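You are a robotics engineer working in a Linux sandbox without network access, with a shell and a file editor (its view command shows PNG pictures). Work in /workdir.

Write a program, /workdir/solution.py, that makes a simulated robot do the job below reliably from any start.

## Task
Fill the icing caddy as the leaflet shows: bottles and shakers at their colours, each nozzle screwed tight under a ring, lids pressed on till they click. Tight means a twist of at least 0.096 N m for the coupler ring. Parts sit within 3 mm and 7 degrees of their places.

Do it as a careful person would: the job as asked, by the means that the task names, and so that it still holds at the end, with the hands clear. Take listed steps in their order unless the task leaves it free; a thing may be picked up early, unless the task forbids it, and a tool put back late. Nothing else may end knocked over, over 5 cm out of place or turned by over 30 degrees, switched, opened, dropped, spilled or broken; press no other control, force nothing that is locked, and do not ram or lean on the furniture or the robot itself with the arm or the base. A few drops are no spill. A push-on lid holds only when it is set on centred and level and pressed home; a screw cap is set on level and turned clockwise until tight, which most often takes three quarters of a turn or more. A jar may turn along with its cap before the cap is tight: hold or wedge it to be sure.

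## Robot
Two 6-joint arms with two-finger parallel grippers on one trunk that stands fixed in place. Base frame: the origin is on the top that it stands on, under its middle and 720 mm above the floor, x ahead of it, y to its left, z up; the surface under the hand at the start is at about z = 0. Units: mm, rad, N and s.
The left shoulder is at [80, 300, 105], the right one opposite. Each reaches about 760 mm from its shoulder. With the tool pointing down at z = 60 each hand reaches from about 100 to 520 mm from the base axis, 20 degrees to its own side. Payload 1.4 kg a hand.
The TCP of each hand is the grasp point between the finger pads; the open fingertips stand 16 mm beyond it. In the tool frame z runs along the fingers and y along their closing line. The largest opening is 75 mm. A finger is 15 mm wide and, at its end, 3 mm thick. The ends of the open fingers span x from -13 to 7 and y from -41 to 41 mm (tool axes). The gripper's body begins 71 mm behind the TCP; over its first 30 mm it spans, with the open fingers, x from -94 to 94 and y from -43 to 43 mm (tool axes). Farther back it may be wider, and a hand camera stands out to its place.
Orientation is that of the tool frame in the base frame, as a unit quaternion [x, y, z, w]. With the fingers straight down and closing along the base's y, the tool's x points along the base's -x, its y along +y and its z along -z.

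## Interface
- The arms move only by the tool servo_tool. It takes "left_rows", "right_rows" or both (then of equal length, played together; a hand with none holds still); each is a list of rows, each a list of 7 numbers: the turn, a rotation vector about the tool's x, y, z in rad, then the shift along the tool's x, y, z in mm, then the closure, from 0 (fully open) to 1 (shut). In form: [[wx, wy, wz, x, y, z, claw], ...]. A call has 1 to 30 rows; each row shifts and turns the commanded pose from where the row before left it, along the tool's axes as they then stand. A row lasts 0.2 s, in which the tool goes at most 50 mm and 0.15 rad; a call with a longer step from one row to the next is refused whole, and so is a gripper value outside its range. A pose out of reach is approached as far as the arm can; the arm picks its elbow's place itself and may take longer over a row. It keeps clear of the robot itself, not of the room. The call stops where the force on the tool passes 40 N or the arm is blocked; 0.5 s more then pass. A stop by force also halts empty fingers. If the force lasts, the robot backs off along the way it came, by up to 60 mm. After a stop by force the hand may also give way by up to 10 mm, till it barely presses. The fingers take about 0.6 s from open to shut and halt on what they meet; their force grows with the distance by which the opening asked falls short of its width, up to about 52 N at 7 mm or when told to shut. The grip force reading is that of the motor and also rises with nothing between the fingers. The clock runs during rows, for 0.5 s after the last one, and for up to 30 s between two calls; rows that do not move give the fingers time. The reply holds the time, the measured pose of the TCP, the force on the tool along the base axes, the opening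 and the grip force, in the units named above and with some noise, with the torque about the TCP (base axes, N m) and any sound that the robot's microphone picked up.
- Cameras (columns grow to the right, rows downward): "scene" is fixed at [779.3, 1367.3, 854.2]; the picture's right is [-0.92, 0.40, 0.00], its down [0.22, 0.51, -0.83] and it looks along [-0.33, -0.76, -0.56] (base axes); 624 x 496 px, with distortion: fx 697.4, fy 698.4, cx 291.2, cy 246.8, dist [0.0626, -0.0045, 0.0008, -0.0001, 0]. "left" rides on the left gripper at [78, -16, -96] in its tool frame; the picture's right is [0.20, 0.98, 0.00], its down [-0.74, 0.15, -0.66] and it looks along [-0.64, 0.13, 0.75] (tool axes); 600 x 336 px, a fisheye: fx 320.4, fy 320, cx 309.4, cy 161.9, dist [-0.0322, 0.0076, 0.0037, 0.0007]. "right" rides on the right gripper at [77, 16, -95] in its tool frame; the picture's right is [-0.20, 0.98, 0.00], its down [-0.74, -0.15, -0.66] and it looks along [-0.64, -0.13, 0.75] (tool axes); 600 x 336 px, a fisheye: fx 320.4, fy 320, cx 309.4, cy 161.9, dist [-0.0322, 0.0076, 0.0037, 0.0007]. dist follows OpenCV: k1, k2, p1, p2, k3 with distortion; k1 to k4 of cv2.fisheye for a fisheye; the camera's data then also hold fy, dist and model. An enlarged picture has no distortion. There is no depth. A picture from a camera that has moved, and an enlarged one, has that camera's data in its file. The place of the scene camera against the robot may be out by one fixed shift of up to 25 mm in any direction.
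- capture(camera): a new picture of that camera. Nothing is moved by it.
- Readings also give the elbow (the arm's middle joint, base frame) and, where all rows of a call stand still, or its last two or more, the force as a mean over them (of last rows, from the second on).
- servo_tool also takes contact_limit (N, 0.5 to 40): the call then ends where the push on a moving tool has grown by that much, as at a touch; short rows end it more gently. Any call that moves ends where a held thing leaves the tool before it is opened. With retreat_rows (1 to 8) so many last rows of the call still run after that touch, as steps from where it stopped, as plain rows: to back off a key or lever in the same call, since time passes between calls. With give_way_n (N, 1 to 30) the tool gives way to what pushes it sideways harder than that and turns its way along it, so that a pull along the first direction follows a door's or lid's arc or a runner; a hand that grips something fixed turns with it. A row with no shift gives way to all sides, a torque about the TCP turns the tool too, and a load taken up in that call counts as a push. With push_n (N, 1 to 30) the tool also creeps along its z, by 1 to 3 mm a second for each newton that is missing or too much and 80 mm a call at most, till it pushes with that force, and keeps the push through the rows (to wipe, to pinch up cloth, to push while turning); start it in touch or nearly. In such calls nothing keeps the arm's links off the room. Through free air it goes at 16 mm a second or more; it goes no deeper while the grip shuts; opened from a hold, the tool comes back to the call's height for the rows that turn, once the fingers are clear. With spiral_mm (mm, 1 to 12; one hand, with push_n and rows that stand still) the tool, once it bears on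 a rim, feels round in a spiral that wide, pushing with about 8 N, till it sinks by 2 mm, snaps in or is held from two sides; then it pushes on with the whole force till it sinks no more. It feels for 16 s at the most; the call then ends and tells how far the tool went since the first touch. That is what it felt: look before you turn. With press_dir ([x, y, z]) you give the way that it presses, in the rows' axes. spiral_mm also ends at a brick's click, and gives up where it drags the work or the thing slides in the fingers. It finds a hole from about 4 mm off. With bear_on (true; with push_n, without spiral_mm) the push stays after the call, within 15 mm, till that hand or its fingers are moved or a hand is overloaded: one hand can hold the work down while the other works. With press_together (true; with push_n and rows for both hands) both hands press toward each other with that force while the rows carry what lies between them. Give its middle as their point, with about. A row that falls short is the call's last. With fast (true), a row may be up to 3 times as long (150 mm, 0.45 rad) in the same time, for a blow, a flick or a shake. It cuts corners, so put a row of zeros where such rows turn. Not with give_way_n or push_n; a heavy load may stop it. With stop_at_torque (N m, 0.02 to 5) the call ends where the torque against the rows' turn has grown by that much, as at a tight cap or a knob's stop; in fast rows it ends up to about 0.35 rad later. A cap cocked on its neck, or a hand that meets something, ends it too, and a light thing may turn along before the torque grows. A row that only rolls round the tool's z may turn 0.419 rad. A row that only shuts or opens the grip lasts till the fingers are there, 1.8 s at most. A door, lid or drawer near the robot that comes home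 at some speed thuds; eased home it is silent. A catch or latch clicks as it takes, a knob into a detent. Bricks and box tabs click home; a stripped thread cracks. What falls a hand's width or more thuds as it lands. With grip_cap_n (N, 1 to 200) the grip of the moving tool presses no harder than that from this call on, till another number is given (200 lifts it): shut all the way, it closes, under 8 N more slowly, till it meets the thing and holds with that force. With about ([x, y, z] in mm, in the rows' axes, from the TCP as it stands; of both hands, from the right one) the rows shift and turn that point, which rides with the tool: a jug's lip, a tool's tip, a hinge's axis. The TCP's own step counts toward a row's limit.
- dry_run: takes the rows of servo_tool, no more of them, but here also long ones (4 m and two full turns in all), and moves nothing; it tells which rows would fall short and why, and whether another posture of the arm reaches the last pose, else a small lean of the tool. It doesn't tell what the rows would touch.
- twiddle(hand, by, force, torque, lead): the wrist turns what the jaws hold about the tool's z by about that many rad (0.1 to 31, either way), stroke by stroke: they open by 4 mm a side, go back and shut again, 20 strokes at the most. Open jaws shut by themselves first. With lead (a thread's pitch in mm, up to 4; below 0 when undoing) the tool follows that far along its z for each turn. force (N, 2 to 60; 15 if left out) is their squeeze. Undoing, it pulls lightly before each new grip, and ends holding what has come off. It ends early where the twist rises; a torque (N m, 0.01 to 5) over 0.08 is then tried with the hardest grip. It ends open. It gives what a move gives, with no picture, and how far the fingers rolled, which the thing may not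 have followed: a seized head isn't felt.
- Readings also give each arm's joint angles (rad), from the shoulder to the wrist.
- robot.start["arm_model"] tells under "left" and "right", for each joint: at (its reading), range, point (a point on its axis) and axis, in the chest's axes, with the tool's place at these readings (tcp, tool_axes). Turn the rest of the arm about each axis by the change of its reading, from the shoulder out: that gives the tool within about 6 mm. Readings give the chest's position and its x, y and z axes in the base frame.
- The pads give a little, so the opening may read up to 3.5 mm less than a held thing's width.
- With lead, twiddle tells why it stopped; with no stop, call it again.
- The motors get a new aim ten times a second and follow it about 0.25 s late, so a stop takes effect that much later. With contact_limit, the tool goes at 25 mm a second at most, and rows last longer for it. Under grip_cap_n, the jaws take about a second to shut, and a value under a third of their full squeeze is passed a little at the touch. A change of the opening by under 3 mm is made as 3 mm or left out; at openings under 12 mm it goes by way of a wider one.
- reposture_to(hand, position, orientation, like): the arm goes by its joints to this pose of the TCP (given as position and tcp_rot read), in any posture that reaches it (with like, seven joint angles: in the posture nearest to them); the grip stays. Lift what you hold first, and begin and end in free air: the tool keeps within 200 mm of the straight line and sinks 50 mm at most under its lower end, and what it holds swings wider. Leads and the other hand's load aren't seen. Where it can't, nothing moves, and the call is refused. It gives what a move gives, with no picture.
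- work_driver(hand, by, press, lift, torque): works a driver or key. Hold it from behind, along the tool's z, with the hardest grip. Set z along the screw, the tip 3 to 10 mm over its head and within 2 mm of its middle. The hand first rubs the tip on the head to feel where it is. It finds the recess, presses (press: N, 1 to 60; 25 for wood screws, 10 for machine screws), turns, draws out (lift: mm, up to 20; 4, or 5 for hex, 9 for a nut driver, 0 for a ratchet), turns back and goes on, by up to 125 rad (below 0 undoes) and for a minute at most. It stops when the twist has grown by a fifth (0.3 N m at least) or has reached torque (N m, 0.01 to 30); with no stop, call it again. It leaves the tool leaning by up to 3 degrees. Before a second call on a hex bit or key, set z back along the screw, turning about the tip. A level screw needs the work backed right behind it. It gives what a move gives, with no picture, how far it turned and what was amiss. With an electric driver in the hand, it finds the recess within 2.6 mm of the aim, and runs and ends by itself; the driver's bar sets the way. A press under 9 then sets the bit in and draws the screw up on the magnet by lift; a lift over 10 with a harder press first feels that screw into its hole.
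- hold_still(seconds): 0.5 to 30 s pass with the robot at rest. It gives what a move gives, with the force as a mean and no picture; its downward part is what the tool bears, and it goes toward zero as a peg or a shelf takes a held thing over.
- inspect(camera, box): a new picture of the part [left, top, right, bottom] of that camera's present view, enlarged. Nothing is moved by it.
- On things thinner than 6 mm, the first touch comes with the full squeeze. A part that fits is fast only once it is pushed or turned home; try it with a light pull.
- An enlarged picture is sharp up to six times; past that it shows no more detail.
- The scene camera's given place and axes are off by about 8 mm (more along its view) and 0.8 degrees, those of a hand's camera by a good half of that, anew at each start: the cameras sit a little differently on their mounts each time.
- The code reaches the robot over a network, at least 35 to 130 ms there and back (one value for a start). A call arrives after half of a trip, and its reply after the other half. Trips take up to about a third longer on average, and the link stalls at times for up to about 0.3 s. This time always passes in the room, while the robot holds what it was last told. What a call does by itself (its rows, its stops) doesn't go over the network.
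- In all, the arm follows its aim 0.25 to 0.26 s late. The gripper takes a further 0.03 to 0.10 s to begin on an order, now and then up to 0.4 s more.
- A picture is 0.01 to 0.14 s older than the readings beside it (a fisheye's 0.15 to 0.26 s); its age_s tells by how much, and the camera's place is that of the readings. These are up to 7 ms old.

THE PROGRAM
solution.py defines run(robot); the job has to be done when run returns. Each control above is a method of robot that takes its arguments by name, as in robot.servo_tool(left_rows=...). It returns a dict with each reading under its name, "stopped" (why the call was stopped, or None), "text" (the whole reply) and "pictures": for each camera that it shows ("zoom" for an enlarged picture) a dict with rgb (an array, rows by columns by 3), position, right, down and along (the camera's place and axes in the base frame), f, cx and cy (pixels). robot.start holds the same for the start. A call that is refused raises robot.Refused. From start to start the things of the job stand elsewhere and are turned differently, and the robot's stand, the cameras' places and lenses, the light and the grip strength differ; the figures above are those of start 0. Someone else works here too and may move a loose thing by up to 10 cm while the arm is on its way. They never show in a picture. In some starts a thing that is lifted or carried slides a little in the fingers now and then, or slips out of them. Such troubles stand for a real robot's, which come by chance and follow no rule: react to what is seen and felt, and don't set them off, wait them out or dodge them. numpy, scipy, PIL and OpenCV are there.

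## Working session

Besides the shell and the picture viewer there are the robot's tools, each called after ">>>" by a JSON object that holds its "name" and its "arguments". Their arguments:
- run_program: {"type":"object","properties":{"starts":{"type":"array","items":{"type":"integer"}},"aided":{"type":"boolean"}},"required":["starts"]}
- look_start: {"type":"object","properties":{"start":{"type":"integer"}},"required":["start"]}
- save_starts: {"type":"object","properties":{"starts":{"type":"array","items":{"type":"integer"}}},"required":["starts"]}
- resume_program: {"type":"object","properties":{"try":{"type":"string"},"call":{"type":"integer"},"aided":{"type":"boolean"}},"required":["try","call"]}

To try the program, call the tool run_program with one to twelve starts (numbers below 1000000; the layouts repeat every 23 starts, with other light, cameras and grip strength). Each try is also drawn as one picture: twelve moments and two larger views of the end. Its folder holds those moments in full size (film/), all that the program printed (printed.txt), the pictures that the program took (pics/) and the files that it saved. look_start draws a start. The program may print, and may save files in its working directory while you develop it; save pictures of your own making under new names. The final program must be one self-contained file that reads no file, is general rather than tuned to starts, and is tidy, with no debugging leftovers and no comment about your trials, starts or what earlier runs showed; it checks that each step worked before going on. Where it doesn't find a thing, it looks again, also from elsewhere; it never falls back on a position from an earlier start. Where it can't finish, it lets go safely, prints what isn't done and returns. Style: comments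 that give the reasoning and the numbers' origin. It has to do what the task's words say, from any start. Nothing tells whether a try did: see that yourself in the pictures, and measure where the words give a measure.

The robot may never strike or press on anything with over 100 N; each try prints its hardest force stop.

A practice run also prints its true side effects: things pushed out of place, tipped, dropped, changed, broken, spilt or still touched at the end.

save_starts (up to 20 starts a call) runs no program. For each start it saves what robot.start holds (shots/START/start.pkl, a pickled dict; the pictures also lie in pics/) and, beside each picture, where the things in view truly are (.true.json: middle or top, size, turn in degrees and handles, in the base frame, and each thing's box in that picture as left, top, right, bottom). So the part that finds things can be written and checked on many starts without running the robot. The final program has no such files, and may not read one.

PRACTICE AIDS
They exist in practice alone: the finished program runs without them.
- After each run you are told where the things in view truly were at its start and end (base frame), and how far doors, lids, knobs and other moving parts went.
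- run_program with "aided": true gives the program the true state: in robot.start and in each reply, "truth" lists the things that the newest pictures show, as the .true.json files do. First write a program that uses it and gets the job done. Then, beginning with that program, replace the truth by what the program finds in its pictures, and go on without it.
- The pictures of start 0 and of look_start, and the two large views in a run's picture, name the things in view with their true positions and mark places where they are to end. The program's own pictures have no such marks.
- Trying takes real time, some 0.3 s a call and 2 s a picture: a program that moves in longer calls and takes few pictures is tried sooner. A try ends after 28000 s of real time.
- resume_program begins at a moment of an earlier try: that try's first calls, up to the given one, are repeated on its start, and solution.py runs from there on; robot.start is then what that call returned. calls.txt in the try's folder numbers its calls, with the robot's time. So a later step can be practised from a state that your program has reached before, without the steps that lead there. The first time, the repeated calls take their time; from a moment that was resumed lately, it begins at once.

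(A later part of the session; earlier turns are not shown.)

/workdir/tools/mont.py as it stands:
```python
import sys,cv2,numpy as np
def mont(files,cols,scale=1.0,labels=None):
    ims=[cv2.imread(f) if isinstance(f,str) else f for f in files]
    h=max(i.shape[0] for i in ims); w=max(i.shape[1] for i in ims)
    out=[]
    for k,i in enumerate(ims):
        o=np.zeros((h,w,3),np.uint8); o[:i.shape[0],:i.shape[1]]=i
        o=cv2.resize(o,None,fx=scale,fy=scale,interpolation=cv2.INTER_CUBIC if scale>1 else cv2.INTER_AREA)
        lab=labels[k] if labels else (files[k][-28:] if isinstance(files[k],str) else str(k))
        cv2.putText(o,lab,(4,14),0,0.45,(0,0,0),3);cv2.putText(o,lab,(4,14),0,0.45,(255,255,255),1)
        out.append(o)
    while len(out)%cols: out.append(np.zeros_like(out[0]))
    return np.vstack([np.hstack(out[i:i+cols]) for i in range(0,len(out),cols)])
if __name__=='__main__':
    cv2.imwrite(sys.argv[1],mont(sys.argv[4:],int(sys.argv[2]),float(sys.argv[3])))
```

```bash
cd /workdir; cut -c1-700 runs/005_start3/printed.txt | head -120; ls runs/005_start3/pics; cat runs/005_start3/calls.txt
```

```text
/workdir/runs/005_start3 2
zoom 0.7937302589416504
zoom 0.5772097110748291
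servo 0.953294038772583 dict_keys(['stopped', 'text', 'time', 'left_position', 'left_tcp_rot', 'left_wrist_force', 'left_moment', 'left_opening', 'left_grip_force', 'left_joint angles', 'left_elbow', 'right_position', 'right_tcp_rot', 'right_wrist_force', 'right_moment', 'right_opening', 'right_grip_force', 'right_joint angles', 'right_elbow', "left joints allow a turn about the tool's z of", 'chest position', 'chest axes', 'pictures']) {}
time: 1.4
left_position: [183.6, 626.4, 105.4]
left_tcp_rot: [0.339, 0.941, -0.014, -0.005]
left_wrist_force: [0.1, 1.8, 0.7]
left_moment: [-0.01, -0.01, 0.05]
left_opening: 74.9
left_grip_force: 0.0
left_joint angles: [-1.082, 0.278, 0.0, 1.588, 1.306, 1.578, -1.772]
left_elbow: [103.0, 381.9, 358.9]
right_position: [388.7, -219.2, 121.9]
right_tcp_rot: [-0.003, 1.0, 0.006, -0.011]
right_wrist_force: [0.0, -0.4, 0.2]
right_moment: [-0.02, 0.0, 0.0]
right_opening: 74.9
right_grip_force: 0.0
right_joint angles: [0.208, 0.445, 0.0, 1.293, 1.421, 1.555, 0.199]
right_elbow: [191.0, -272.0, 342.9]
left joints allow a turn about the tool's z of: [0.175, -4.014]
chest position: [0.1, 0.1, 105.2]
chest axes: [[1.0, 0.0, 0.0], [0.0, 1.0, 0.0], [0.0, 0.0, 1.0]]
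zoom 0.6961426734924316
servo 0.5106923580169678 dict_keys(['stopped', 'text', 'time', 'left_position', 'left_tcp_rot', 'left_wrist_force', 'left_moment', 'left_opening', 'left_grip_force', 'left_joint angles', 'left_elbow', 'left hand out of reach, approached as far as the arm can', 'right_position', 'right_tcp_rot', 'right_wrist_force', 'right_moment', 'right_opening', 'right_grip_force', 'right_joint angles', 'right_elbow', "left joints allow a turn about the tool's z of", 'chest position', 'chest axes', 'pictures']) {}
time: 2.2
left_position: [187.0, 627.3, 103.9]
left_tcp_rot: [0.449, 0.894, -0.014, -0.003]
left_wrist_force: [1.0, 1.8, 0.8]
left_moment: [0.0, 0.03, 0.02]
left_opening: 74.9
left_grip_force: 0.1
left_joint angles: [-1.084, 0.248, 0.0, 1.628, 1.293, 1.578, -2.014]
left_elbow: [100.2, 374.9, 361.1]
left hand out of reach, approached as far as the arm can: row 1 (row 1: joint 6 at its end (1 is at the shoulder); short by 1.0 mm and 0.052 rad)
right_position: [388.7, -219.1, 121.9]
right_tcp_rot: [-0.003, 1.0, 0.006, -0.011]
right_wrist_force: [-0.1, 0.4, -0.2]
right_moment: [-0.02, -0.03, 0.02]
right_opening: 74.9
right_grip_force: 0.0
right_joint angles: [0.208, 0.445, 0.0, 1.293, 1.421, 1.555, 0.201]
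right_elbow: [191.0, -272.0, 342.9]
left joints allow a turn about the tool's z of: [0.0, -4.189]
chest position: [0.1, 0.1, 105.2]
chest axes: [[1.0, 0.0, 0.0], [0.0, 1.0, 0.0], [0.0, 0.0, 1.0]]
zoom 0.6808576583862305
servo 0.6396615505218506 dict_keys(['stopped', 'text', 'time', 'left_position', 'left_tcp_rot', 'left_wrist_force', 'left_moment', 'left_opening', 'left_grip_force', 'left_joint angles', 'left_elbow', 'left hand out of reach, approached as far as the arm can', 'right_position', 'right_tcp_rot', 'right_wrist_force', 'right_moment', 'right_opening', 'right_grip_force', 'right_joint angles', 'right_elbow', "left joints allow a turn about the tool's z of", 'chest position', 'chest axes', 'pictures']) {}
time: 3.1
left_position: [188.3, 627.7, 102.9]
left_tcp_rot: [0.462, 0.887, -0.013, -0.004]
left_wrist_force: [1.7, 2.3, 1.0]
left_moment: [0.0, 0.02, 0.02]
left_opening: 74.9
left_grip_force: 0.1
left_joint angles: [-1.082, 0.246, 0.0, 1.635, 1.286, 1.578, -2.044]
left_elbow: [100.2, 374.9, 361.1]
left hand out of reach, approached as far as the arm can: row 1 (row 1: joint 6 at its end (1 is at the shoulder); short by 1.0 mm and 0.262 rad)
right_position: [388.7, -219.1, 121.9]
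right_tcp_rot: [-0.003, 1.0, 0.006, -0.011]
right_wrist_force: [0.6, 0.3, -0.3]
right_moment: [-0.01, -0.01, -0.02]
right_opening: 74.9
right_grip_force: 0.1
right_joint angles: [0.208, 0.445, 0.0, 1.293, 1.421, 1.555, 0.201]
right_elbow: [191.0, -272.0, 342.9]
left joints allow a turn about the tool's z of: [0.0, -4.189]
chest position: [0.1, 0.1, 105.2]
chest axes: [[1.0, 0.0, 0.0], [0.0, 1.0, 0.0], [0.0, 0.0, 1.0]]
zoom 0.6309108734130859
cap 1.3443572521209717 dict_keys(['stopped', 'text', 'taken', 'pictures']) taken
insp 0.8027298450469971 dict_keys(['stopped', 'text', '1.74 times; it has an f, cx and cy of its own', 'pictures']) 1.74 times; it has an f, cx and cy of its own {'position': array([132.2, 684.3, 197.7]), 'right': array([ 0.6867,  0.7265, -0.0281]), 'down': array([ 0.5606, -0.5046,  0.6566]), 'along': array([ 0.4628, -0.4667, -0.7537]), 'f': 558.2, 'cx': 322.2, 'cy': 325.8, 'age_s': 0.207, 'rgb': (600, 600, 3)}
hold 2.4503564834594727 dict_keys(['stopped', 'text', 'time', 'left_position', 'left_tcp_rot', 'left_wrist_force', 'left_mean force', 'left_moment', 'left_opening', 'left_grip_force', 'left_joint angles', 'left_elbow', 'right_position', 'right_tcp_rot', 'right_wrist_force', 'right_mean force', 'right_moment', 'right_opening', 'right_grip_force', 'right_joint angles', 'right_elbow', 'chest position', 'chest axes', 'pictures'])
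dry 0.6080243587493896 {'stopped': None, 'text': 'left hand would fall short: row 1 (row 1: joint 6 at its end (1 is at the shoulder); short by 497.0 mm and 0.0 rad; no clear posture reaches the last pose from here)', 'left hand would fall short': 'row 1 (row 1: joint 6 at its end (1 is at the shoulder); short by 497.0 mm and 0.0 rad; no clear posture reaches the last pose from here)', 'pictures': {}}
000_left.json
000_left.png
000_right.json
000_right.png
000_scene.json
000_scene.png
001_zoom.json
001_zoom.png
002_zoom.json
002_zoom.png
004_zoom.json
004_zoom.png
006_zoom.json
006_zoom.png
008_zoom.json
008_zoom.png
009_left.json
009_left.png
010_zoom.json
010_zoom.png
1 0.1 s inspect
2 0.2 s inspect
3 1.4 s servo_tool
4 1.4 s inspect
5 2.2 s servo_tool
6 2.3 s inspect
7 3.1 s servo_tool
8 3.2 s inspect
9 3.3 s capture
10 3.4 s inspect
11 9.0 s hold_still
12 9.1 s dry_run
```

```bash
cd /workdir; python3 tools/mont.py v/a.png 3 1 runs/005_start3/pics/00{1,4,6}_zoom.png runs/005_start3/pics/002_zoom.png runs/005_start3/pics/009_left.png runs/005_start3/pics/010_zoom.png
```

```text
(no output)
```

View /workdir/v/a.png

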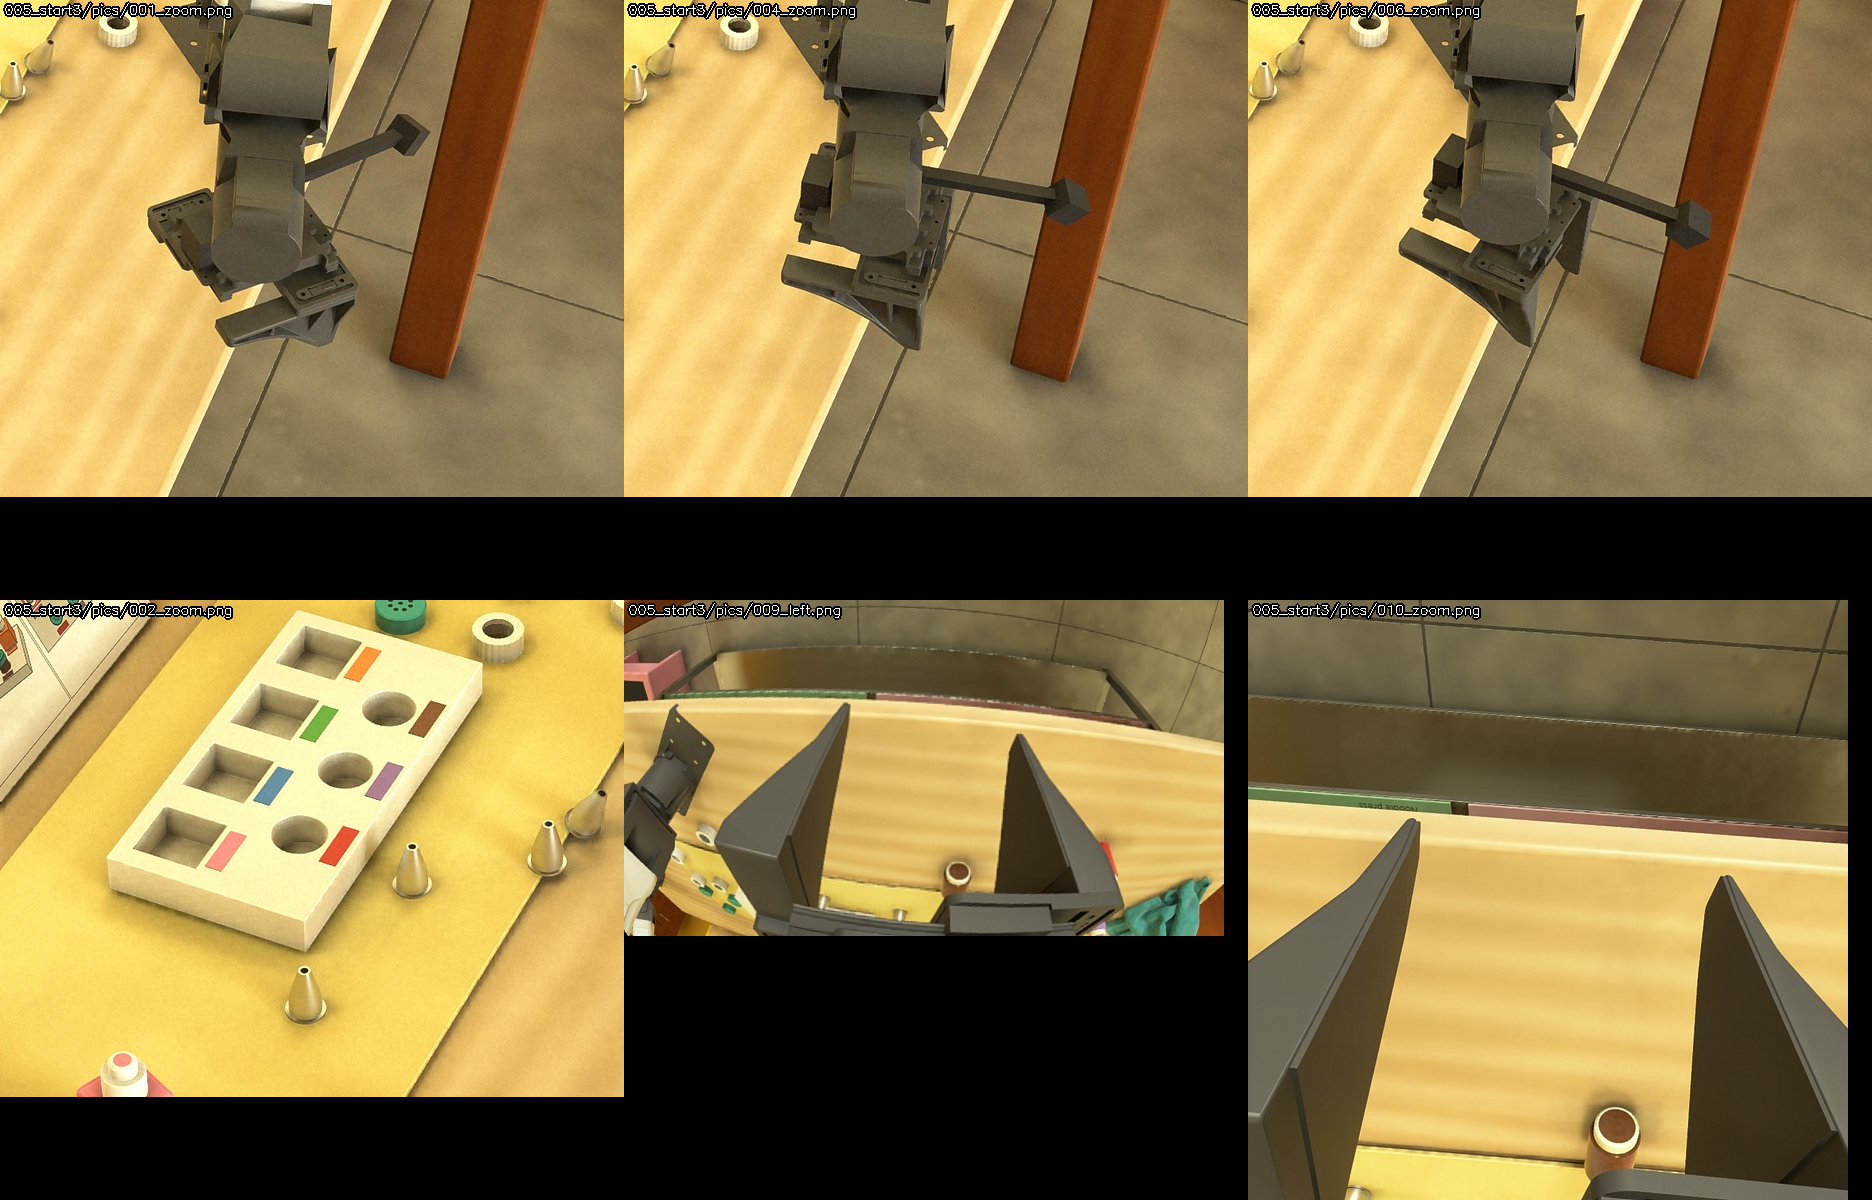

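>>> {"name": "look_start", "arguments": {"start": 20}}

```text
time: 0.0
left_position: [395.3, 293.7, 115.7]
left_tcp_rot: [-0.003, 1.0, -0.007, -0.009]
left_wrist_force: [-0.3, 0.1, 0.5]
left_moment: [0.01, 0.01, -0.02]
left_opening: 75.0
left_grip_force: 0.0
left_joint angles: [0.01, 0.436, 0.0, 1.333, 1.389, 1.557, 0.014]
left_elbow: [191.1, 298.9, 344.1]
right_position: [397.7, -293.5, 121.5]
right_tcp_rot: [0.003, 1.0, 0.007, -0.011]
right_wrist_force: [-0.6, 0.1, 0.0]
right_moment: [-0.03, 0.02, -0.01]
right_opening: 75.0
right_grip_force: 0.0
right_joint angles: [0.01, 0.452, 0.0, 1.288, 1.424, 1.557, 0.016]
right_elbow: [195.1, -299.3, 343.0]
chest position: [-0.1, -0.1, 105.0]
chest axes: [[1.0, 0.0, 0.0], [0.0, 1.0, 0.0], [0.0, 0.0, 1.0]]
pictures: runs/006_start20/pics/000_scene.png, runs/006_start20/pics/000_right.png, runs/006_start20/pics/000_left.png
```

```bash
cd /workdir; python3 tools/mont.py v/a.png 1 1.8 runs/006_start20/pics/000_scene.png; python3 - <<'E'
import pickle,numpy as np
np.set_printoptions(precision=2,suppress=True,linewidth=200)
for s in range(23):
    d=pickle.load(open(f'shots/{s}/start.pkl','rb'))
    p=d['pictures']
    print(s,d['left_position'],d['right_position'],np.round(d['left_joint angles'][0],2),'f',p['left']['f'],p['left']['cx'],p['left']['cy'],p['right']['f'],p['scene']['dist'][:2], p['scene']['along'])
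E
```

```text
0 [398.2, 293.6, 113.2] [387.7, -219.4, 121.2] 0.01 f 320.4 309.4 161.9 320.4 [ 0.06 -0.  ] [-0.33 -0.76 -0.56]
1 [399.1, 292.7, 112.1] [388.3, -220.0, 120.9] 0.01 f 320.4 309.4 161.9 320.4 [ 0.06 -0.  ] [-0.17 -0.75 -0.64]
2 [397.4, 293.5, 112.7] [397.9, -293.8, 121.0] 0.01 f 320.4 309.4 161.9 320.4 [ 0.06 -0.  ] [ 0.55  0.57 -0.61]
3 [187.7, 629.3, 107.9] [388.6, -219.0, 121.9] -1.09 f 320.4 309.4 161.9 320.4 [ 0.06 -0.  ] [-0.26 -0.69 -0.68]
4 [187.8, 631.4, 109.2] [299.6, -242.2, 124.0] -1.09 f 320.4 309.4 161.9 320.4 [ 0.06 -0.  ] [-0.27 -0.67 -0.69]
5 [186.8, 628.3, 107.3] [388.5, -219.7, 121.7] -1.09 f 320.4 309.4 161.9 320.4 [ 0.06 -0.  ] [-0.09 -0.73 -0.68]
6 [398.1, 293.7, 118.8] [388.2, -218.3, 126.2] 0.01 f 320.4 309.4 161.9 320.4 [ 0.06 -0.  ] [-0.17 -0.7  -0.7 ]
7 [398.2, 293.3, 112.5] [398.4, -294.4, 121.3] 0.01 f 320.4 309.4 161.9 320.4 [ 0.06 -0.  ] [ 0.52  0.57 -0.63]
8 [187.1, 629.1, 110.6] [298.9, -242.1, 124.3] -1.09 f 320.4 309.4 161.9 320.4 [ 0.06 -0.  ] [-0.29 -0.73 -0.62]
9 [186.6, 629.9, 106.5] [388.0, -220.2, 121.4] -1.09 f 320.4 309.4 161.9 320.4 [ 0.06 -0.  ] [-0.36 -0.59 -0.72]
10 [398.2, 292.9, 112.8] [398.3, -293.6, 121.8] 0.01 f 320.4 309.4 161.9 320.4 [ 0.06 -0.  ] [ 0.31  0.51 -0.8 ]
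11 [187.3, 629.8, 106.1] [388.0, -219.9, 121.4] -1.09 f 320.4 309.4 161.9 320.4 [ 0.06 -0.  ] [-0.25 -0.78 -0.57]
12 [184.8, 625.6, 118.1] [388.6, -219.9, 121.5] -1.09 f 320.4 309.4 161.9 320.4 [ 0.06 -0.  ] [-0.08 -0.75 -0.66]
13 [187.1, 630.8, 109.8] [388.7, -219.4, 121.4] -1.09 f 320.4 309.4 161.9 320.4 [ 0.06 -0.  ] [-0.14 -0.59 -0.79]
14 [185.7, 626.9, 96.4] [388.7, -218.9, 121.7] -1.09 f 320.4 309.4 161.9 320.4 [ 0.06 -0.  ] [-0.13 -0.71 -0.7 ]
15 [187.1, 629.2, 110.2] [298.8, -242.9, 124.6] -1.09 f 320.4 309.4 161.9 320.4 [ 0.06 -0.  ] [-0.42 -0.69 -0.59]
16 [186.5, 628.8, 114.1] [299.0, -242.9, 124.4] -1.09 f 320.4 309.4 161.9 320.4 [ 0.06 -0.  ] [-0.12 -0.47 -0.88]
17 [187.2, 630.5, 106.9] [387.6, -220.5, 121.6] -1.09 f 320.4 309.4 161.9 320.4 [ 0.06 -0.  ] [ 0.59  0.08 -0.8 ]
18 [188.3, 631.1, 107.9] [387.5, -220.3, 122.7] -1.09 f 320.4 309.4 161.9 320.4 [ 0.06 -0.  ] [ 0.1  -0.79 -0.61]
19 [397.4, 292.9, 113.9] [398.8, -293.8, 121.3] 0.01 f 320.4 309.4 161.9 320.4 [ 0.06 -0.  ] [ 0.35  0.72 -0.6 ]
20 [395.3, 293.7, 115.7] [397.7, -293.5, 121.5] 0.01 f 320.4 309.4 161.9 320.4 [ 0.06 -0.  ] [-0.13 -0.18 -0.97]
21 [187.0, 629.7, 110.5] [299.0, -242.7, 125.2] -1.09 f 320.4 309.4 161.9 320.4 [ 0.06 -0.  ] [-0.15 -0.66 -0.73]
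22 [187.0, 630.6, 106.8] [388.5, -219.9, 121.9] -1.09 f 320.4 309.4 161.9 320.4 [ 0.06 -0.  ] [-0.16 -0.61 -0.77]
```

View /workdir/v/a.png

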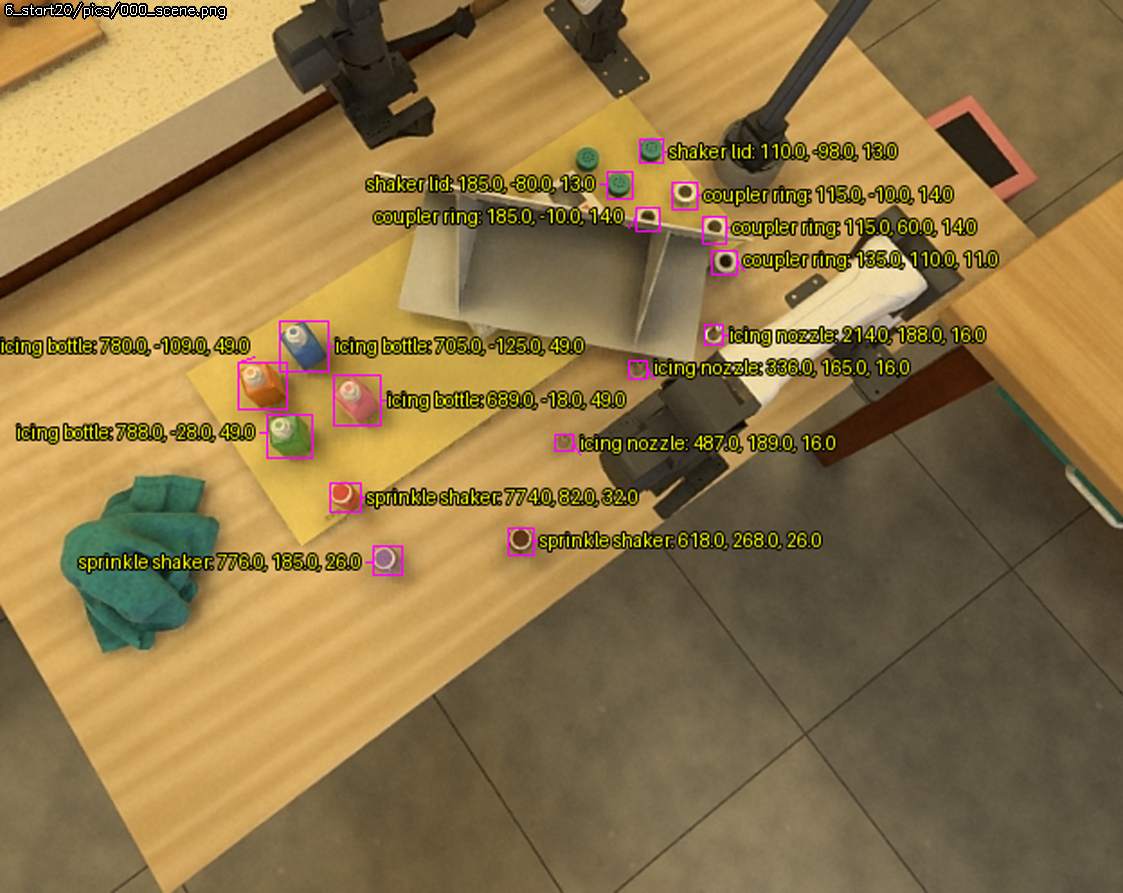

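```bash
cd /workdir
python3 - <<'E'
import pickle,numpy as np
from scipy.spatial.transform import Rotation as Rot
np.set_printoptions(precision=3,suppress=True,linewidth=200)
for s in [0,3,4,12]:
  d=pickle.load(open(f'shots/{s}/start.pkl','rb'))
  for side in ['left','right']:
    m=d['arm_model'][side]; P=np.array(m['point']);A=np.array(m['axis']);q=np.array(m['at']);tcp=np.array(m['tcp']);R=np.array(m['tool_axes']).T
    lat=A[1]; rad=np.cross(lat,[0,0,1])
    pl=lambda p:np.array([(p-P[0])@rad,(p-P[0])@lat,p[2]])
    S,E,W=pl(P[1]),pl(P[3]),pl(P[4])
    # intersection of axes 5, 6
    t=np.linalg.lstsq(np.c_[A[5],-A[6]],P[6]-P[5],rcond=None)[0]; X=P[5]+t[0]*A[5]; X2=P[6]+t[1]*A[6]
    W5=pl(X)
    el=lambda v:np.arctan2(v[2],v[0])
    a2,a3,a4=el(E-S),el(W-E),el(W5-W)
    ax5=np.array([A[5]@rad,A[5]@lat,A[5][2]])
    print(s,side,'S',S,'L',np.linalg.norm(E-S).round(2),np.linalg.norm(W-E).round(2),np.linalg.norm(W5-W).round(2),'lat',W5[1].round(2),'gap',np.linalg.norm(X-X2).round(2),'tool',R.T@(X-tcp),'ax6',R.T@A[6],'offs',np.array([a2+q[1],a3-a2+q[3],a4-a3+q[4],el(ax5)-a4]), 'cam',(R.T@(d['pictures'][side]['position']-tcp-[0,0,105])), )
    p=d['pictures'][side]
    if s==0: print(R.T@np.c_[p['right'],p['down'],p['along']], m['range'])
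E
```

```text
0 left S [20.     0.012  0.   ] L 264.07 252.26 74.08 lat -0.02 gap 0.01 tool [ -43.999   -0.051 -166.22 ] ax6 [ 0. -0. -1.] offs [ 1.571  0.24  -0.241  1.572] cam [ 78.406 -16.312 -95.251]
[[ 0.204 -0.738 -0.643]
 [ 0.979  0.155  0.133]
 [ 0.001 -0.657  0.754]] [[-2.58309, 3.01942], [-1.53589, 2.05949], [0.0, 0.0], [0.03491, 3.05433], [-1.53589, 1.53589], [0.03491, 3.10669], [-2.05949, 2.05949]]
0 right S [20.045  0.058  0.   ] L 264.06 252.23 74.02 lat 0.01 gap 0.01 tool [ -44.053   -0.022 -166.331] ax6 [-0. -0.  1.] offs [ 1.571  0.24  -0.239  4.712] cam [ 76.853  16.095 -95.947]
[[-0.201 -0.738 -0.644]
 [ 0.98  -0.151 -0.133]
 [ 0.001 -0.657  0.754]] [[-2.58309, 3.01942], [-1.53589, 2.05949], [0.0, 0.0], [0.03491, 3.05433], [-1.53589, 1.53589], [0.03491, 3.10669], [-2.05949, 2.05949]]
3 left S [19.994 -0.016  0.   ] L 264.07 252.23 74.08 lat 0.04 gap 0.1 tool [ -43.992    0.01  -166.239] ax6 [ 0. -0. -1.] offs [ 1.571  0.24  -0.24   1.571] cam [ 78.239 -16.377 -94.856]
3 right S [20.045  0.064  0.   ] L 264.01 252.17 74.0 lat -0.03 gap 0.07 tool [ -43.992   -0.068 -166.274] ax6 [ 0. -0.  1.] offs [ 1.571  0.24  -0.24   4.712] cam [ 78.217  16.993 -97.007]
4 left S [19.994 -0.05   0.   ] L 264.06 252.27 74.05 lat -0.06 gap 0.08 tool [ -44.084   -0.058 -166.249] ax6 [ 0. -0. -1.] offs [ 1.571  0.24  -0.241  1.572] cam [ 77.775 -16.19  -95.212]
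4 right S [19.983  0.038  0.   ] L 264.07 252.18 74.03 lat 0.03 gap 0.07 tool [ -43.999    0.052 -166.334] ax6 [ 0. -0.  1.] offs [ 1.571  0.24  -0.239  4.711] cam [ 78.418  15.861 -96.904]
12 left S [19.995 -0.062  0.   ] L 264.0 252.18 73.96 lat -0.0 gap 0.02 tool [ -44.007   -0.016 -166.283] ax6 [-0. -0. -1.] offs [ 1.571  0.24  -0.24   1.571] cam [ 78.185 -16.322 -95.261]
12 right S [20.024 -0.009  0.   ] L 263.99 252.26 73.98 lat -0.06 gap 0.06 tool [ -44.075   -0.04  -166.295] ax6 [0. 0. 1.] offs [ 1.571  0.24  -0.24   4.712] cam [ 77.804  16.429 -96.936]
```

```bash
cd /workdir; mkdir -p exp; cat > exp/base.py <<'E'
import numpy as np, pickle, time, cv2
from scipy.spatial.transform import Rotation as Rot
np.set_printoptions(precision=2,suppress=True,linewidth=200)
def Rx(a): c,s=np.cos(a),np.sin(a); return np.array([[1,0,0],[0,c,-s],[0,s,c]])
def Ry(a): c,s=np.cos(a),np.sin(a); return np.array([[c,0,s],[0,1,0],[-s,0,c]])
def Rz(a): c,s=np.cos(a),np.sin(a); return np.array([[c,-s,0],[s,c,0],[0,0,1]])
L1,L2,L3=264.03,252.22,74.02; TOOL=np.array([44.0,0,166.28])
def basep(side): return np.array([60.,300. if side=='left' else -300.,105.])
def fk(q,side):
    f=q[1]+q[2]+q[3]; g=q[1]+q[2]-0.24
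    R=Rz(q[0])@Ry(f)@Rx(q[4])@Rz(q[5])
    r=20+L1*np.sin(q[1])+L2*np.sin(g)+L3*np.sin(f); h=L1*np.cos(q[1])+L2*np.cos(g)+L3*np.cos(f)
    return R,basep(side)+[r*np.cos(q[0]),r*np.sin(q[0]),h]+R@TOOL
def ik(R,p,side):
    w=p-R@TOOL-basep(side); a=np.arctan2(w[1],w[0]); M=Rz(-a)@R
    b=-np.arcsin(M[1,2]); f=np.arctan2(M[0,2],M[2,2])%(2*np.pi); c=np.arctan2(M[1,0],M[1,1])
    r=np.hypot(w[0],w[1])-20-L3*np.sin(f); h=w[2]-L3*np.cos(f)
    k=(r*r+h*h-L1*L1-L2*L2)/(2*L1*L2)
    if abs(k)>1: return None
    e=np.arccos(k); q2=np.arctan2(r,h)-np.arctan2(L2*np.sin(e),L1+L2*np.cos(e)); q3=e+0.24
    return np.array([a,q2,q3,f-q2-q3,b,c])
LO=np.array([-2.5,-1.53,.035,-1.535,-1.53,-2.059]);HI=np.array([2.5,2.059,3.054,1.535,1.53,2.059])
def ok(q,m=0.05): return q is not None and (q>LO+m).all() and (q<HI-m).all()
def canon(j,side):
    s=-1 if side=='left' else 1
    return np.array([s*j[0],j[1],j[3],j[4],s*(j[5]-np.pi/2),s*j[6]])
def tool(az,tilt=0,roll=0): return Rz(az)@Ry(np.pi-tilt)@Rz(roll)
LOG=[]
class Arm:
    def __init__(s,robot,side):
        s.robot=robot;s.side=side;s.read(robot.start);s.cR,s.cp=s.R,s.p;s.claw=0.
    def read(s,r):
        s.r=r;s.p=np.array(r[s.side+'_position']);s.R=Rot.from_quat(r[s.side+'_tcp_rot']).as_matrix();s.q=ik(s.R,s.p,s.side)
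    def send(s,poses,tag='',**kw):
        for i in range(0,len(poses),30):
            rows=[]
            for R,p in poses[i:i+30]:
                rows.append([*Rot.from_matrix(s.cR.T@R).as_rotvec(),*(s.cR.T@(p-s.cp)),s.claw]);s.cR,s.cp=R,p
            r=s.robot.servo_tool(**{s.side+'_rows':[[float(x) for x in w] for w in rows]},**kw);s.read(r)
            LOG.append(dict(kind='move',tag=tag,cR=s.cR,cp=s.cp,r={k:v for k,v in r.items() if k not in('pictures',)}))
            ex=[l for l in r['text'].split('\n') if not any(l.startswith(k) for k in ('time','left_','right_','chest','left joints','right joints'))]
            if ex: print(tag,ex)
        return r
    def goto(s,R,p,tag='',still=1,step=40,**kw):
        q0=ik(s.cR,s.cp,s.side);q1=ik(R,np.array(p,float),s.side)
        if not ok(q1): print('unreach',tag,q1);return None
        n=1
        while True:
            P=[fk(q0+(q1-q0)*k/n,s.side) for k in range(n+1)]
            if all(np.linalg.norm(a[1]-b[1])<step and Rot.from_matrix(a[0].T@b[0]).magnitude()<.14 for a,b in zip(P,P[1:])):break
            n+=1
        return s.send(P[1:]+[P[-1]]*still,tag,**kw)
    def line(s,d,n=1,tag='',still=0,**kw):
        p0=s.cp;P=[(s.cR,p0+np.array(d,float)*k/n) for k in range(1,n+1)]
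        return s.send(P+[P[-1]]*still,tag,**kw)
    def grip(s,c,n=2,tag='grip',**kw):
        s.claw=c;return s.send([(s.cR,s.cp)]*n,tag,**kw)
    def pic(s,tag='',box=None,cam=None):
        cam=cam or s.side
        r=s.robot.inspect(camera=cam,box=[int(x) for x in box]) if box is not None else s.robot.capture(camera=cam)
        p=list(r['pictures'].values())[0]
        LOG.append(dict(kind='pic',tag=tag,cam=cam,pic=p,box=box,r={k:v for k,v in s.r.items() if k!='pictures'},cR=s.cR,cp=s.cp));return p
def proj(cam,P):
    d=np.array(P)-cam['position']; z=d@cam['along']
    return np.array([cam['cx']+cam['f']*(d@cam['right'])/z,cam['cy']+cam['f']*(d@cam['down'])/z])
def back(cam,u,z):
    d=cam['along']+cam['right']*(u[0]-cam['cx'])/cam['f']+cam['down']*(u[1]-cam['cy'])/cam['f']
    return cam['position']+d*(z-cam['position'][2])/d[2]
def zoom(a,P,w,tag=''):
    u=proj(a.robot.start['pictures']['scene'],P)
    return a.pic(tag,[max(0,u[0]-w),max(0,u[1]-w*.8),min(624,u[0]+w),min(496,u[1]+w*.8)],'scene')
def save(robot): pickle.dump(dict(log=LOG,start=robot.start),open('log.pkl','wb'))
E
cat > exp/e1.py <<'E'
def run(robot):
    sc=robot.start['pictures']['scene']
    side='right' if sc['position'][1]<-500 else 'left'
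    u={809:(272,235),-538:(386,260),614:(216,244)}[round(sc['position'][0])]
    C=back(sc,u,30);print(C)
    a=Arm(robot,side); b=basep(side); az=np.arctan2(*(C-b)[1::-1]); rad=np.array([np.cos(az),np.sin(az),0]);lat=np.array([-rad[1],rad[0],0])
    zoom(a,C,75,'caddy')
    a.line([0,0,60],2,'up')
    rng=np.random.default_rng(1)
    t0=time.time()
    for k in range(26):
        for _ in range(200):
            roll=rng.uniform(-1.5,1.5) if k else 0; tilt=rng.uniform(-.25,.7) if k%2 else 0
            R=tool(az+(rng.uniform(-.5,.5) if k%2 else 0),tilt,roll)
            h=rng.uniform(90,170)
            look=R@np.array([-.45,0,.89]); cam=R@np.array([78,0,-96.])
            if look[2]>-.5: continue
            tgt=C+rng.uniform(-45,45,3)*[1,1,0]
            p=tgt-look*((h+cam[2]-30)/-look[2])-cam
            if ok(ik(R,p,side),.1) and (p-C)@rad<30 and (p+R@[-94,0,-150]-C)@rad<110 and (p+cam)[2]>110: break
        a.goto(R,p,'pose');a.pic('pose')
        if k%3==0: zoom(a,a.p+a.R@[-20,0,-70],85,'hand')
    print('poses',time.time()-t0)
    R=tool(az);p=C-rad*40;p[2]=110
    a.goto(R,p,'home');a.pic('step')
    for d in (lat,rad,np.array([0,0,1.])):
        for sgn in (1,-1):
            for k in range(6):
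                a.line(d*sgn*2,1,'step')
                if k%2: a.pic('step')
    for c in (.25,.5,.75,1,.5,0):
        a.grip(c,1);a.pic('finger%g'%c)
        if c in(0,1):a.pic('fingerz%g'%c,[150,60,450,260])
    save(robot)
E
cat exp/base.py exp/e1.py > solution.py
```

```text
(no output)
```

>>> {"name": "run_program", "arguments": {"starts": [3,2,8]}}

```text
start 3: the program ran to its end; ended at 105 s after 133 calls; force stops 0; side effects: none; picture: runs/007_start3/film.png
truly, at the start (base frame, mm): sprinkle shaker middle [640.0, 554.0, 32.0], turned -113.0 degrees; icing bottle middle [564.0, 402.0, 49.0], turned -70.0 degrees; icing nozzle middle [435.0, 322.0, 22.0], turned 116.0 degrees; icing bottle middle [658.0, 339.0, 49.0], turned -135.0 degrees; icing nozzle middle [341.0, 246.0, 22.0], turned -51.0 degrees; icing bottle middle [670.0, 405.0, 49.0], turned -126.0 degrees; icing nozzle middle [257.0, 256.0, 22.0], turned 112.0 degrees; icing bottle middle [731.0, 433.0, 49.0], turned -58.0 degrees; icing nozzle middle [219.0, 234.0, 19.0], turned -137.0 degrees; sprinkle shaker middle [473.0, 618.0, 26.0], turned 64.0 degrees; sprinkle shaker middle [394.0, 464.0, 16.0], turned -136.0 degrees; coupler ring middle [209.0, 53.0, 14.0], turned -135.0 degrees; coupler ring middle [170.0, -6.0, 14.0], turned 34.0 degrees; coupler ring middle [139.0, 215.0, 8.0], turned -175.0 degrees; coupler ring middle [110.0, 53.0, 14.0], turned -135.0 degrees; shaker lid middle [258.0, 4.0, 13.0], turned -135.0 degrees
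truly, at the end (base frame, mm): sprinkle shaker middle [640.0, 554.0, 32.0], turned -113.0 degrees; icing bottle middle [564.0, 402.0, 49.0], turned -70.0 degrees; icing nozzle middle [435.0, 322.0, 22.0], turned 116.0 degrees; icing bottle middle [658.0, 339.0, 49.0], turned -135.0 degrees; icing nozzle middle [341.0, 246.0, 22.0], turned -51.0 degrees; icing bottle middle [670.0, 405.0, 49.0], turned -126.0 degrees; icing nozzle middle [257.0, 256.0, 22.0], turned 112.0 degrees; icing bottle middle [731.0, 433.0, 49.0], turned -58.0 degrees; icing nozzle middle [219.0, 234.0, 19.0], turned -137.0 degrees; sprinkle shaker middle [473.0, 618.0, 26.0], turned 64.0 degrees; sprinkle shaker middle [394.0, 464.0, 16.0], turned -136.0 degrees; coupler ring middle [209.0, 53.0, 14.0], turned -135.0 degrees; coupler ring middle [170.0, -6.0, 14.0], turned 34.0 degrees; coupler ring middle [139.0, 215.0, 8.0], turned -175.0 degrees; coupler ring middle [110.0, 53.0, 14.0], turned -135.0 degrees; shaker lid middle [258.0, 4.0, 13.0], turned -135.0 degrees
[367.54 141.76  30.  ]
up ['left hand out of reach, approached as far as the arm can: row 2 (row 2: joint 4 at its end (1 is at the shoulder); short by 10.0 mm and 0.0 rad)']
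poses 93.20494818687439

start 2: the program ran to its end; ended at 111 s after 133 calls; force stops 0; side effects: none; picture: runs/007_start2/film.png
truly, at the start (base frame, mm): sprinkle shaker middle [164.0, -66.0, 32.0], turned 176.0 degrees; icing bottle middle [290.0, -145.0, 49.0], turned -90.0 degrees; icing nozzle middle [139.0, -336.0, 19.0], turned -51.0 degrees; icing bottle middle [394.0, -134.0, 49.0], turned -47.0 degrees; icing nozzle middle [138.0, -468.0, 19.0], turned -156.0 degrees; icing bottle middle [290.0, -60.0, 49.0], turned -90.0 degrees; icing nozzle middle [218.0, -524.0, 22.0], turned 13.0 degrees; icing bottle middle [362.0, -30.0, 49.0], turned -145.0 degrees; icing nozzle middle [111.0, -574.0, 8.0], turned -94.0 degrees; sprinkle shaker middle [229.0, -89.0, 32.0], turned -156.0 degrees; sprinkle shaker middle [182.0, -265.0, 32.0], turned 169.0 degrees; coupler ring middle [260.0, -665.0, 14.0], turned -90.0 degrees; coupler ring middle [260.0, -735.0, 14.0], turned -90.0 degrees; coupler ring middle [163.0, -662.0, 14.0], turned -94.0 degrees; coupler ring middle [45.0, -623.0, 8.0], turned 88.0 degrees; shaker lid middle [330.0, -665.0, 13.0], turned -90.0 degrees
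truly, at the end (base frame, mm): sprinkle shaker middle [164.0, -66.0, 32.0], turned 176.0 degrees; icing bottle middle [290.0, -145.0, 49.0], turned -90.0 degrees; icing nozzle middle [139.0, -336.0, 19.0], turned -51.0 degrees; icing bottle middle [394.0, -134.0, 49.0], turned -47.0 degrees; icing nozzle middle [138.0, -468.0, 19.0], turned -156.0 degrees; icing bottle middle [290.0, -60.0, 49.0], turned -90.0 degrees; icing nozzle middle [218.0, -524.0, 22.0], turned 13.0 degrees; icing bottle middle [362.0, -30.0, 49.0], turned -145.0 degrees; icing nozzle middle [111.0, -574.0, 8.0], turned -94.0 degrees; sprinkle shaker middle [229.0, -89.0, 32.0], turned -156.0 degrees; sprinkle shaker middle [182.0, -265.0, 32.0], turned 169.0 degrees; coupler ring middle [260.0, -665.0, 14.0], turned -90.0 degrees; coupler ring middle [260.0, -735.0, 14.0], turned -90.0 degrees; coupler ring middle [163.0, -662.0, 14.0], turned -94.0 degrees; coupler ring middle [45.0, -623.0, 8.0], turned 88.0 degrees; shaker lid middle [330.0, -665.0, 13.0], turned -90.0 degrees
[ 353.4  -470.48   30.  ]
up ['right hand out of reach, approached as far as the arm can: row 2 (row 2: joint 4 at its end (1 is at the shoulder); short by 33.0 mm and 0.0 rad)']
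poses 94.01239371299744

start 8: the program ran to its end; ended at 105 s after 133 calls; force stops 0; side effects: none; picture: runs/007_start8/film.png
truly, at the start (base frame, mm): sprinkle shaker middle [642.0, 591.0, 32.0], turned 27.0 degrees; icing bottle middle [597.0, 470.0, 49.0], turned -135.0 degrees; icing nozzle middle [379.0, 416.0, 22.0], turned -15.0 degrees; icing bottle middle [673.0, 410.0, 49.0], turned 177.0 degrees; icing nozzle middle [210.0, 350.0, 16.0], turned -123.0 degrees; icing bottle middle [690.0, 546.0, 49.0], turned 30.0 degrees; icing nozzle middle [258.0, 238.0, 22.0], turned 75.0 degrees; icing bottle middle [718.0, 470.0, 49.0], turned -135.0 degrees; icing nozzle middle [164.0, 405.0, 16.0], turned -100.0 degrees; sprinkle shaker middle [470.0, 650.0, 26.0], turned 140.0 degrees; sprinkle shaker middle [466.0, 518.0, 32.0], turned -27.0 degrees; coupler ring middle [209.0, 124.0, 14.0], turned -135.0 degrees; coupler ring middle [159.0, 74.0, 14.0], turned -135.0 degrees; coupler ring middle [178.0, 167.0, 14.0], turned 158.0 degrees; coupler ring middle [119.0, 136.0, 14.0], turned -144.0 degrees; shaker lid middle [260.0, 64.0, 13.0], turned 90.0 degrees
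truly, at the end (base frame, mm): sprinkle shaker middle [642.0, 591.0, 32.0], turned 27.0 degrees; icing bottle middle [597.0, 470.0, 49.0], turned -135.0 degrees; icing nozzle middle [379.0, 416.0, 22.0], turned -15.0 degrees; icing bottle middle [673.0, 410.0, 49.0], turned 177.0 degrees; icing nozzle middle [210.0, 350.0, 16.0], turned -123.0 degrees; icing bottle middle [690.0, 546.0, 49.0], turned 30.0 degrees; icing nozzle middle [258.0, 238.0, 22.0], turned 75.0 degrees; icing bottle middle [718.0, 470.0, 49.0], turned -135.0 degrees; icing nozzle middle [164.0, 405.0, 16.0], turned -100.0 degrees; sprinkle shaker middle [470.0, 650.0, 26.0], turned 140.0 degrees; sprinkle shaker middle [466.0, 518.0, 32.0], turned -27.0 degrees; coupler ring middle [209.0, 124.0, 14.0], turned -135.0 degrees; coupler ring middle [159.0, 74.0, 14.0], turned -135.0 degrees; coupler ring middle [178.0, 167.0, 14.0], turned 158.0 degrees; coupler ring middle [119.0, 136.0, 14.0], turned -144.0 degrees; shaker lid middle [260.0, 64.0, 13.0], turned 90.0 degrees
[412.51 232.29  30.  ]
up ['left hand out of reach, approached as far as the arm can: row 2 (row 2: joint 4 at its end (1 is at the shoulder); short by 12.0 mm and 0.0 rad)']
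poses 95.63132286071777
```

```bash
cd /workdir; ls -d runs/*; ls -la --time-style=full-iso runs/*/log.pkl; cat runs/00[789]*/printed.txt | cut -c1-300
```

```text
runs/003_start2
runs/004_start3
runs/005_start3
runs/006_start20
runs/007_start2
runs/007_start3
runs/007_start8
-rw-r--r-- 1 agent agent 44634001 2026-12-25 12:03:56.856023573 +0000 runs/007_start2/log.pkl
-rw-r--r-- 1 agent agent 44633780 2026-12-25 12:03:58.840023668 +0000 runs/007_start3/log.pkl
-rw-r--r-- 1 agent agent 44633681 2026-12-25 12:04:01.404023791 +0000 runs/007_start8/log.pkl
[ 353.4  -470.48   30.  ]
up ['right hand out of reach, approached as far as the arm can: row 2 (row 2: joint 4 at its end (1 is at the shoulder); short by 33.0 mm and 0.0 rad)']
poses 94.01239371299744
[367.54 141.76  30.  ]
up ['left hand out of reach, approached as far as the arm can: row 2 (row 2: joint 4 at its end (1 is at the shoulder); short by 10.0 mm and 0.0 rad)']
poses 93.20494818687439
[412.51 232.29  30.  ]
up ['left hand out of reach, approached as far as the arm can: row 2 (row 2: joint 4 at its end (1 is at the shoulder); short by 12.0 mm and 0.0 rad)']
poses 95.63132286071777
```

```bash
cd /workdir; cat > tools/lg.py <<'E'
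import pickle,cv2,numpy as np,sys
sys.path.insert(0,'/workdir/tools');sys.path.insert(0,'/workdir/exp')
from mont import mont
def load(run): return pickle.load(open(f'/workdir/runs/{run}/log.pkl','rb'))
def pics(D,tag): return [e for e in D['log'] if e['kind']=='pic' and e['tag'].startswith(tag)]
def bgr(e): return np.ascontiguousarray(e['pic']['rgb'][...,::-1])
E
python3 - <<'E'
import sys;sys.path.insert(0,'tools')
from lg import *
D=load('007_start3')
cv2.imwrite('v/a.png',mont([bgr(e) for e in pics(D,'pose')[:6]+pics(D,'finger')[2:8:2]],3))
cv2.imwrite('v/b.png',mont([bgr(e) for e in pics(D,'hand')[:3]+pics(load('007_start8'),'hand')[1:4]],3))
E
```

```text
(no output)
```

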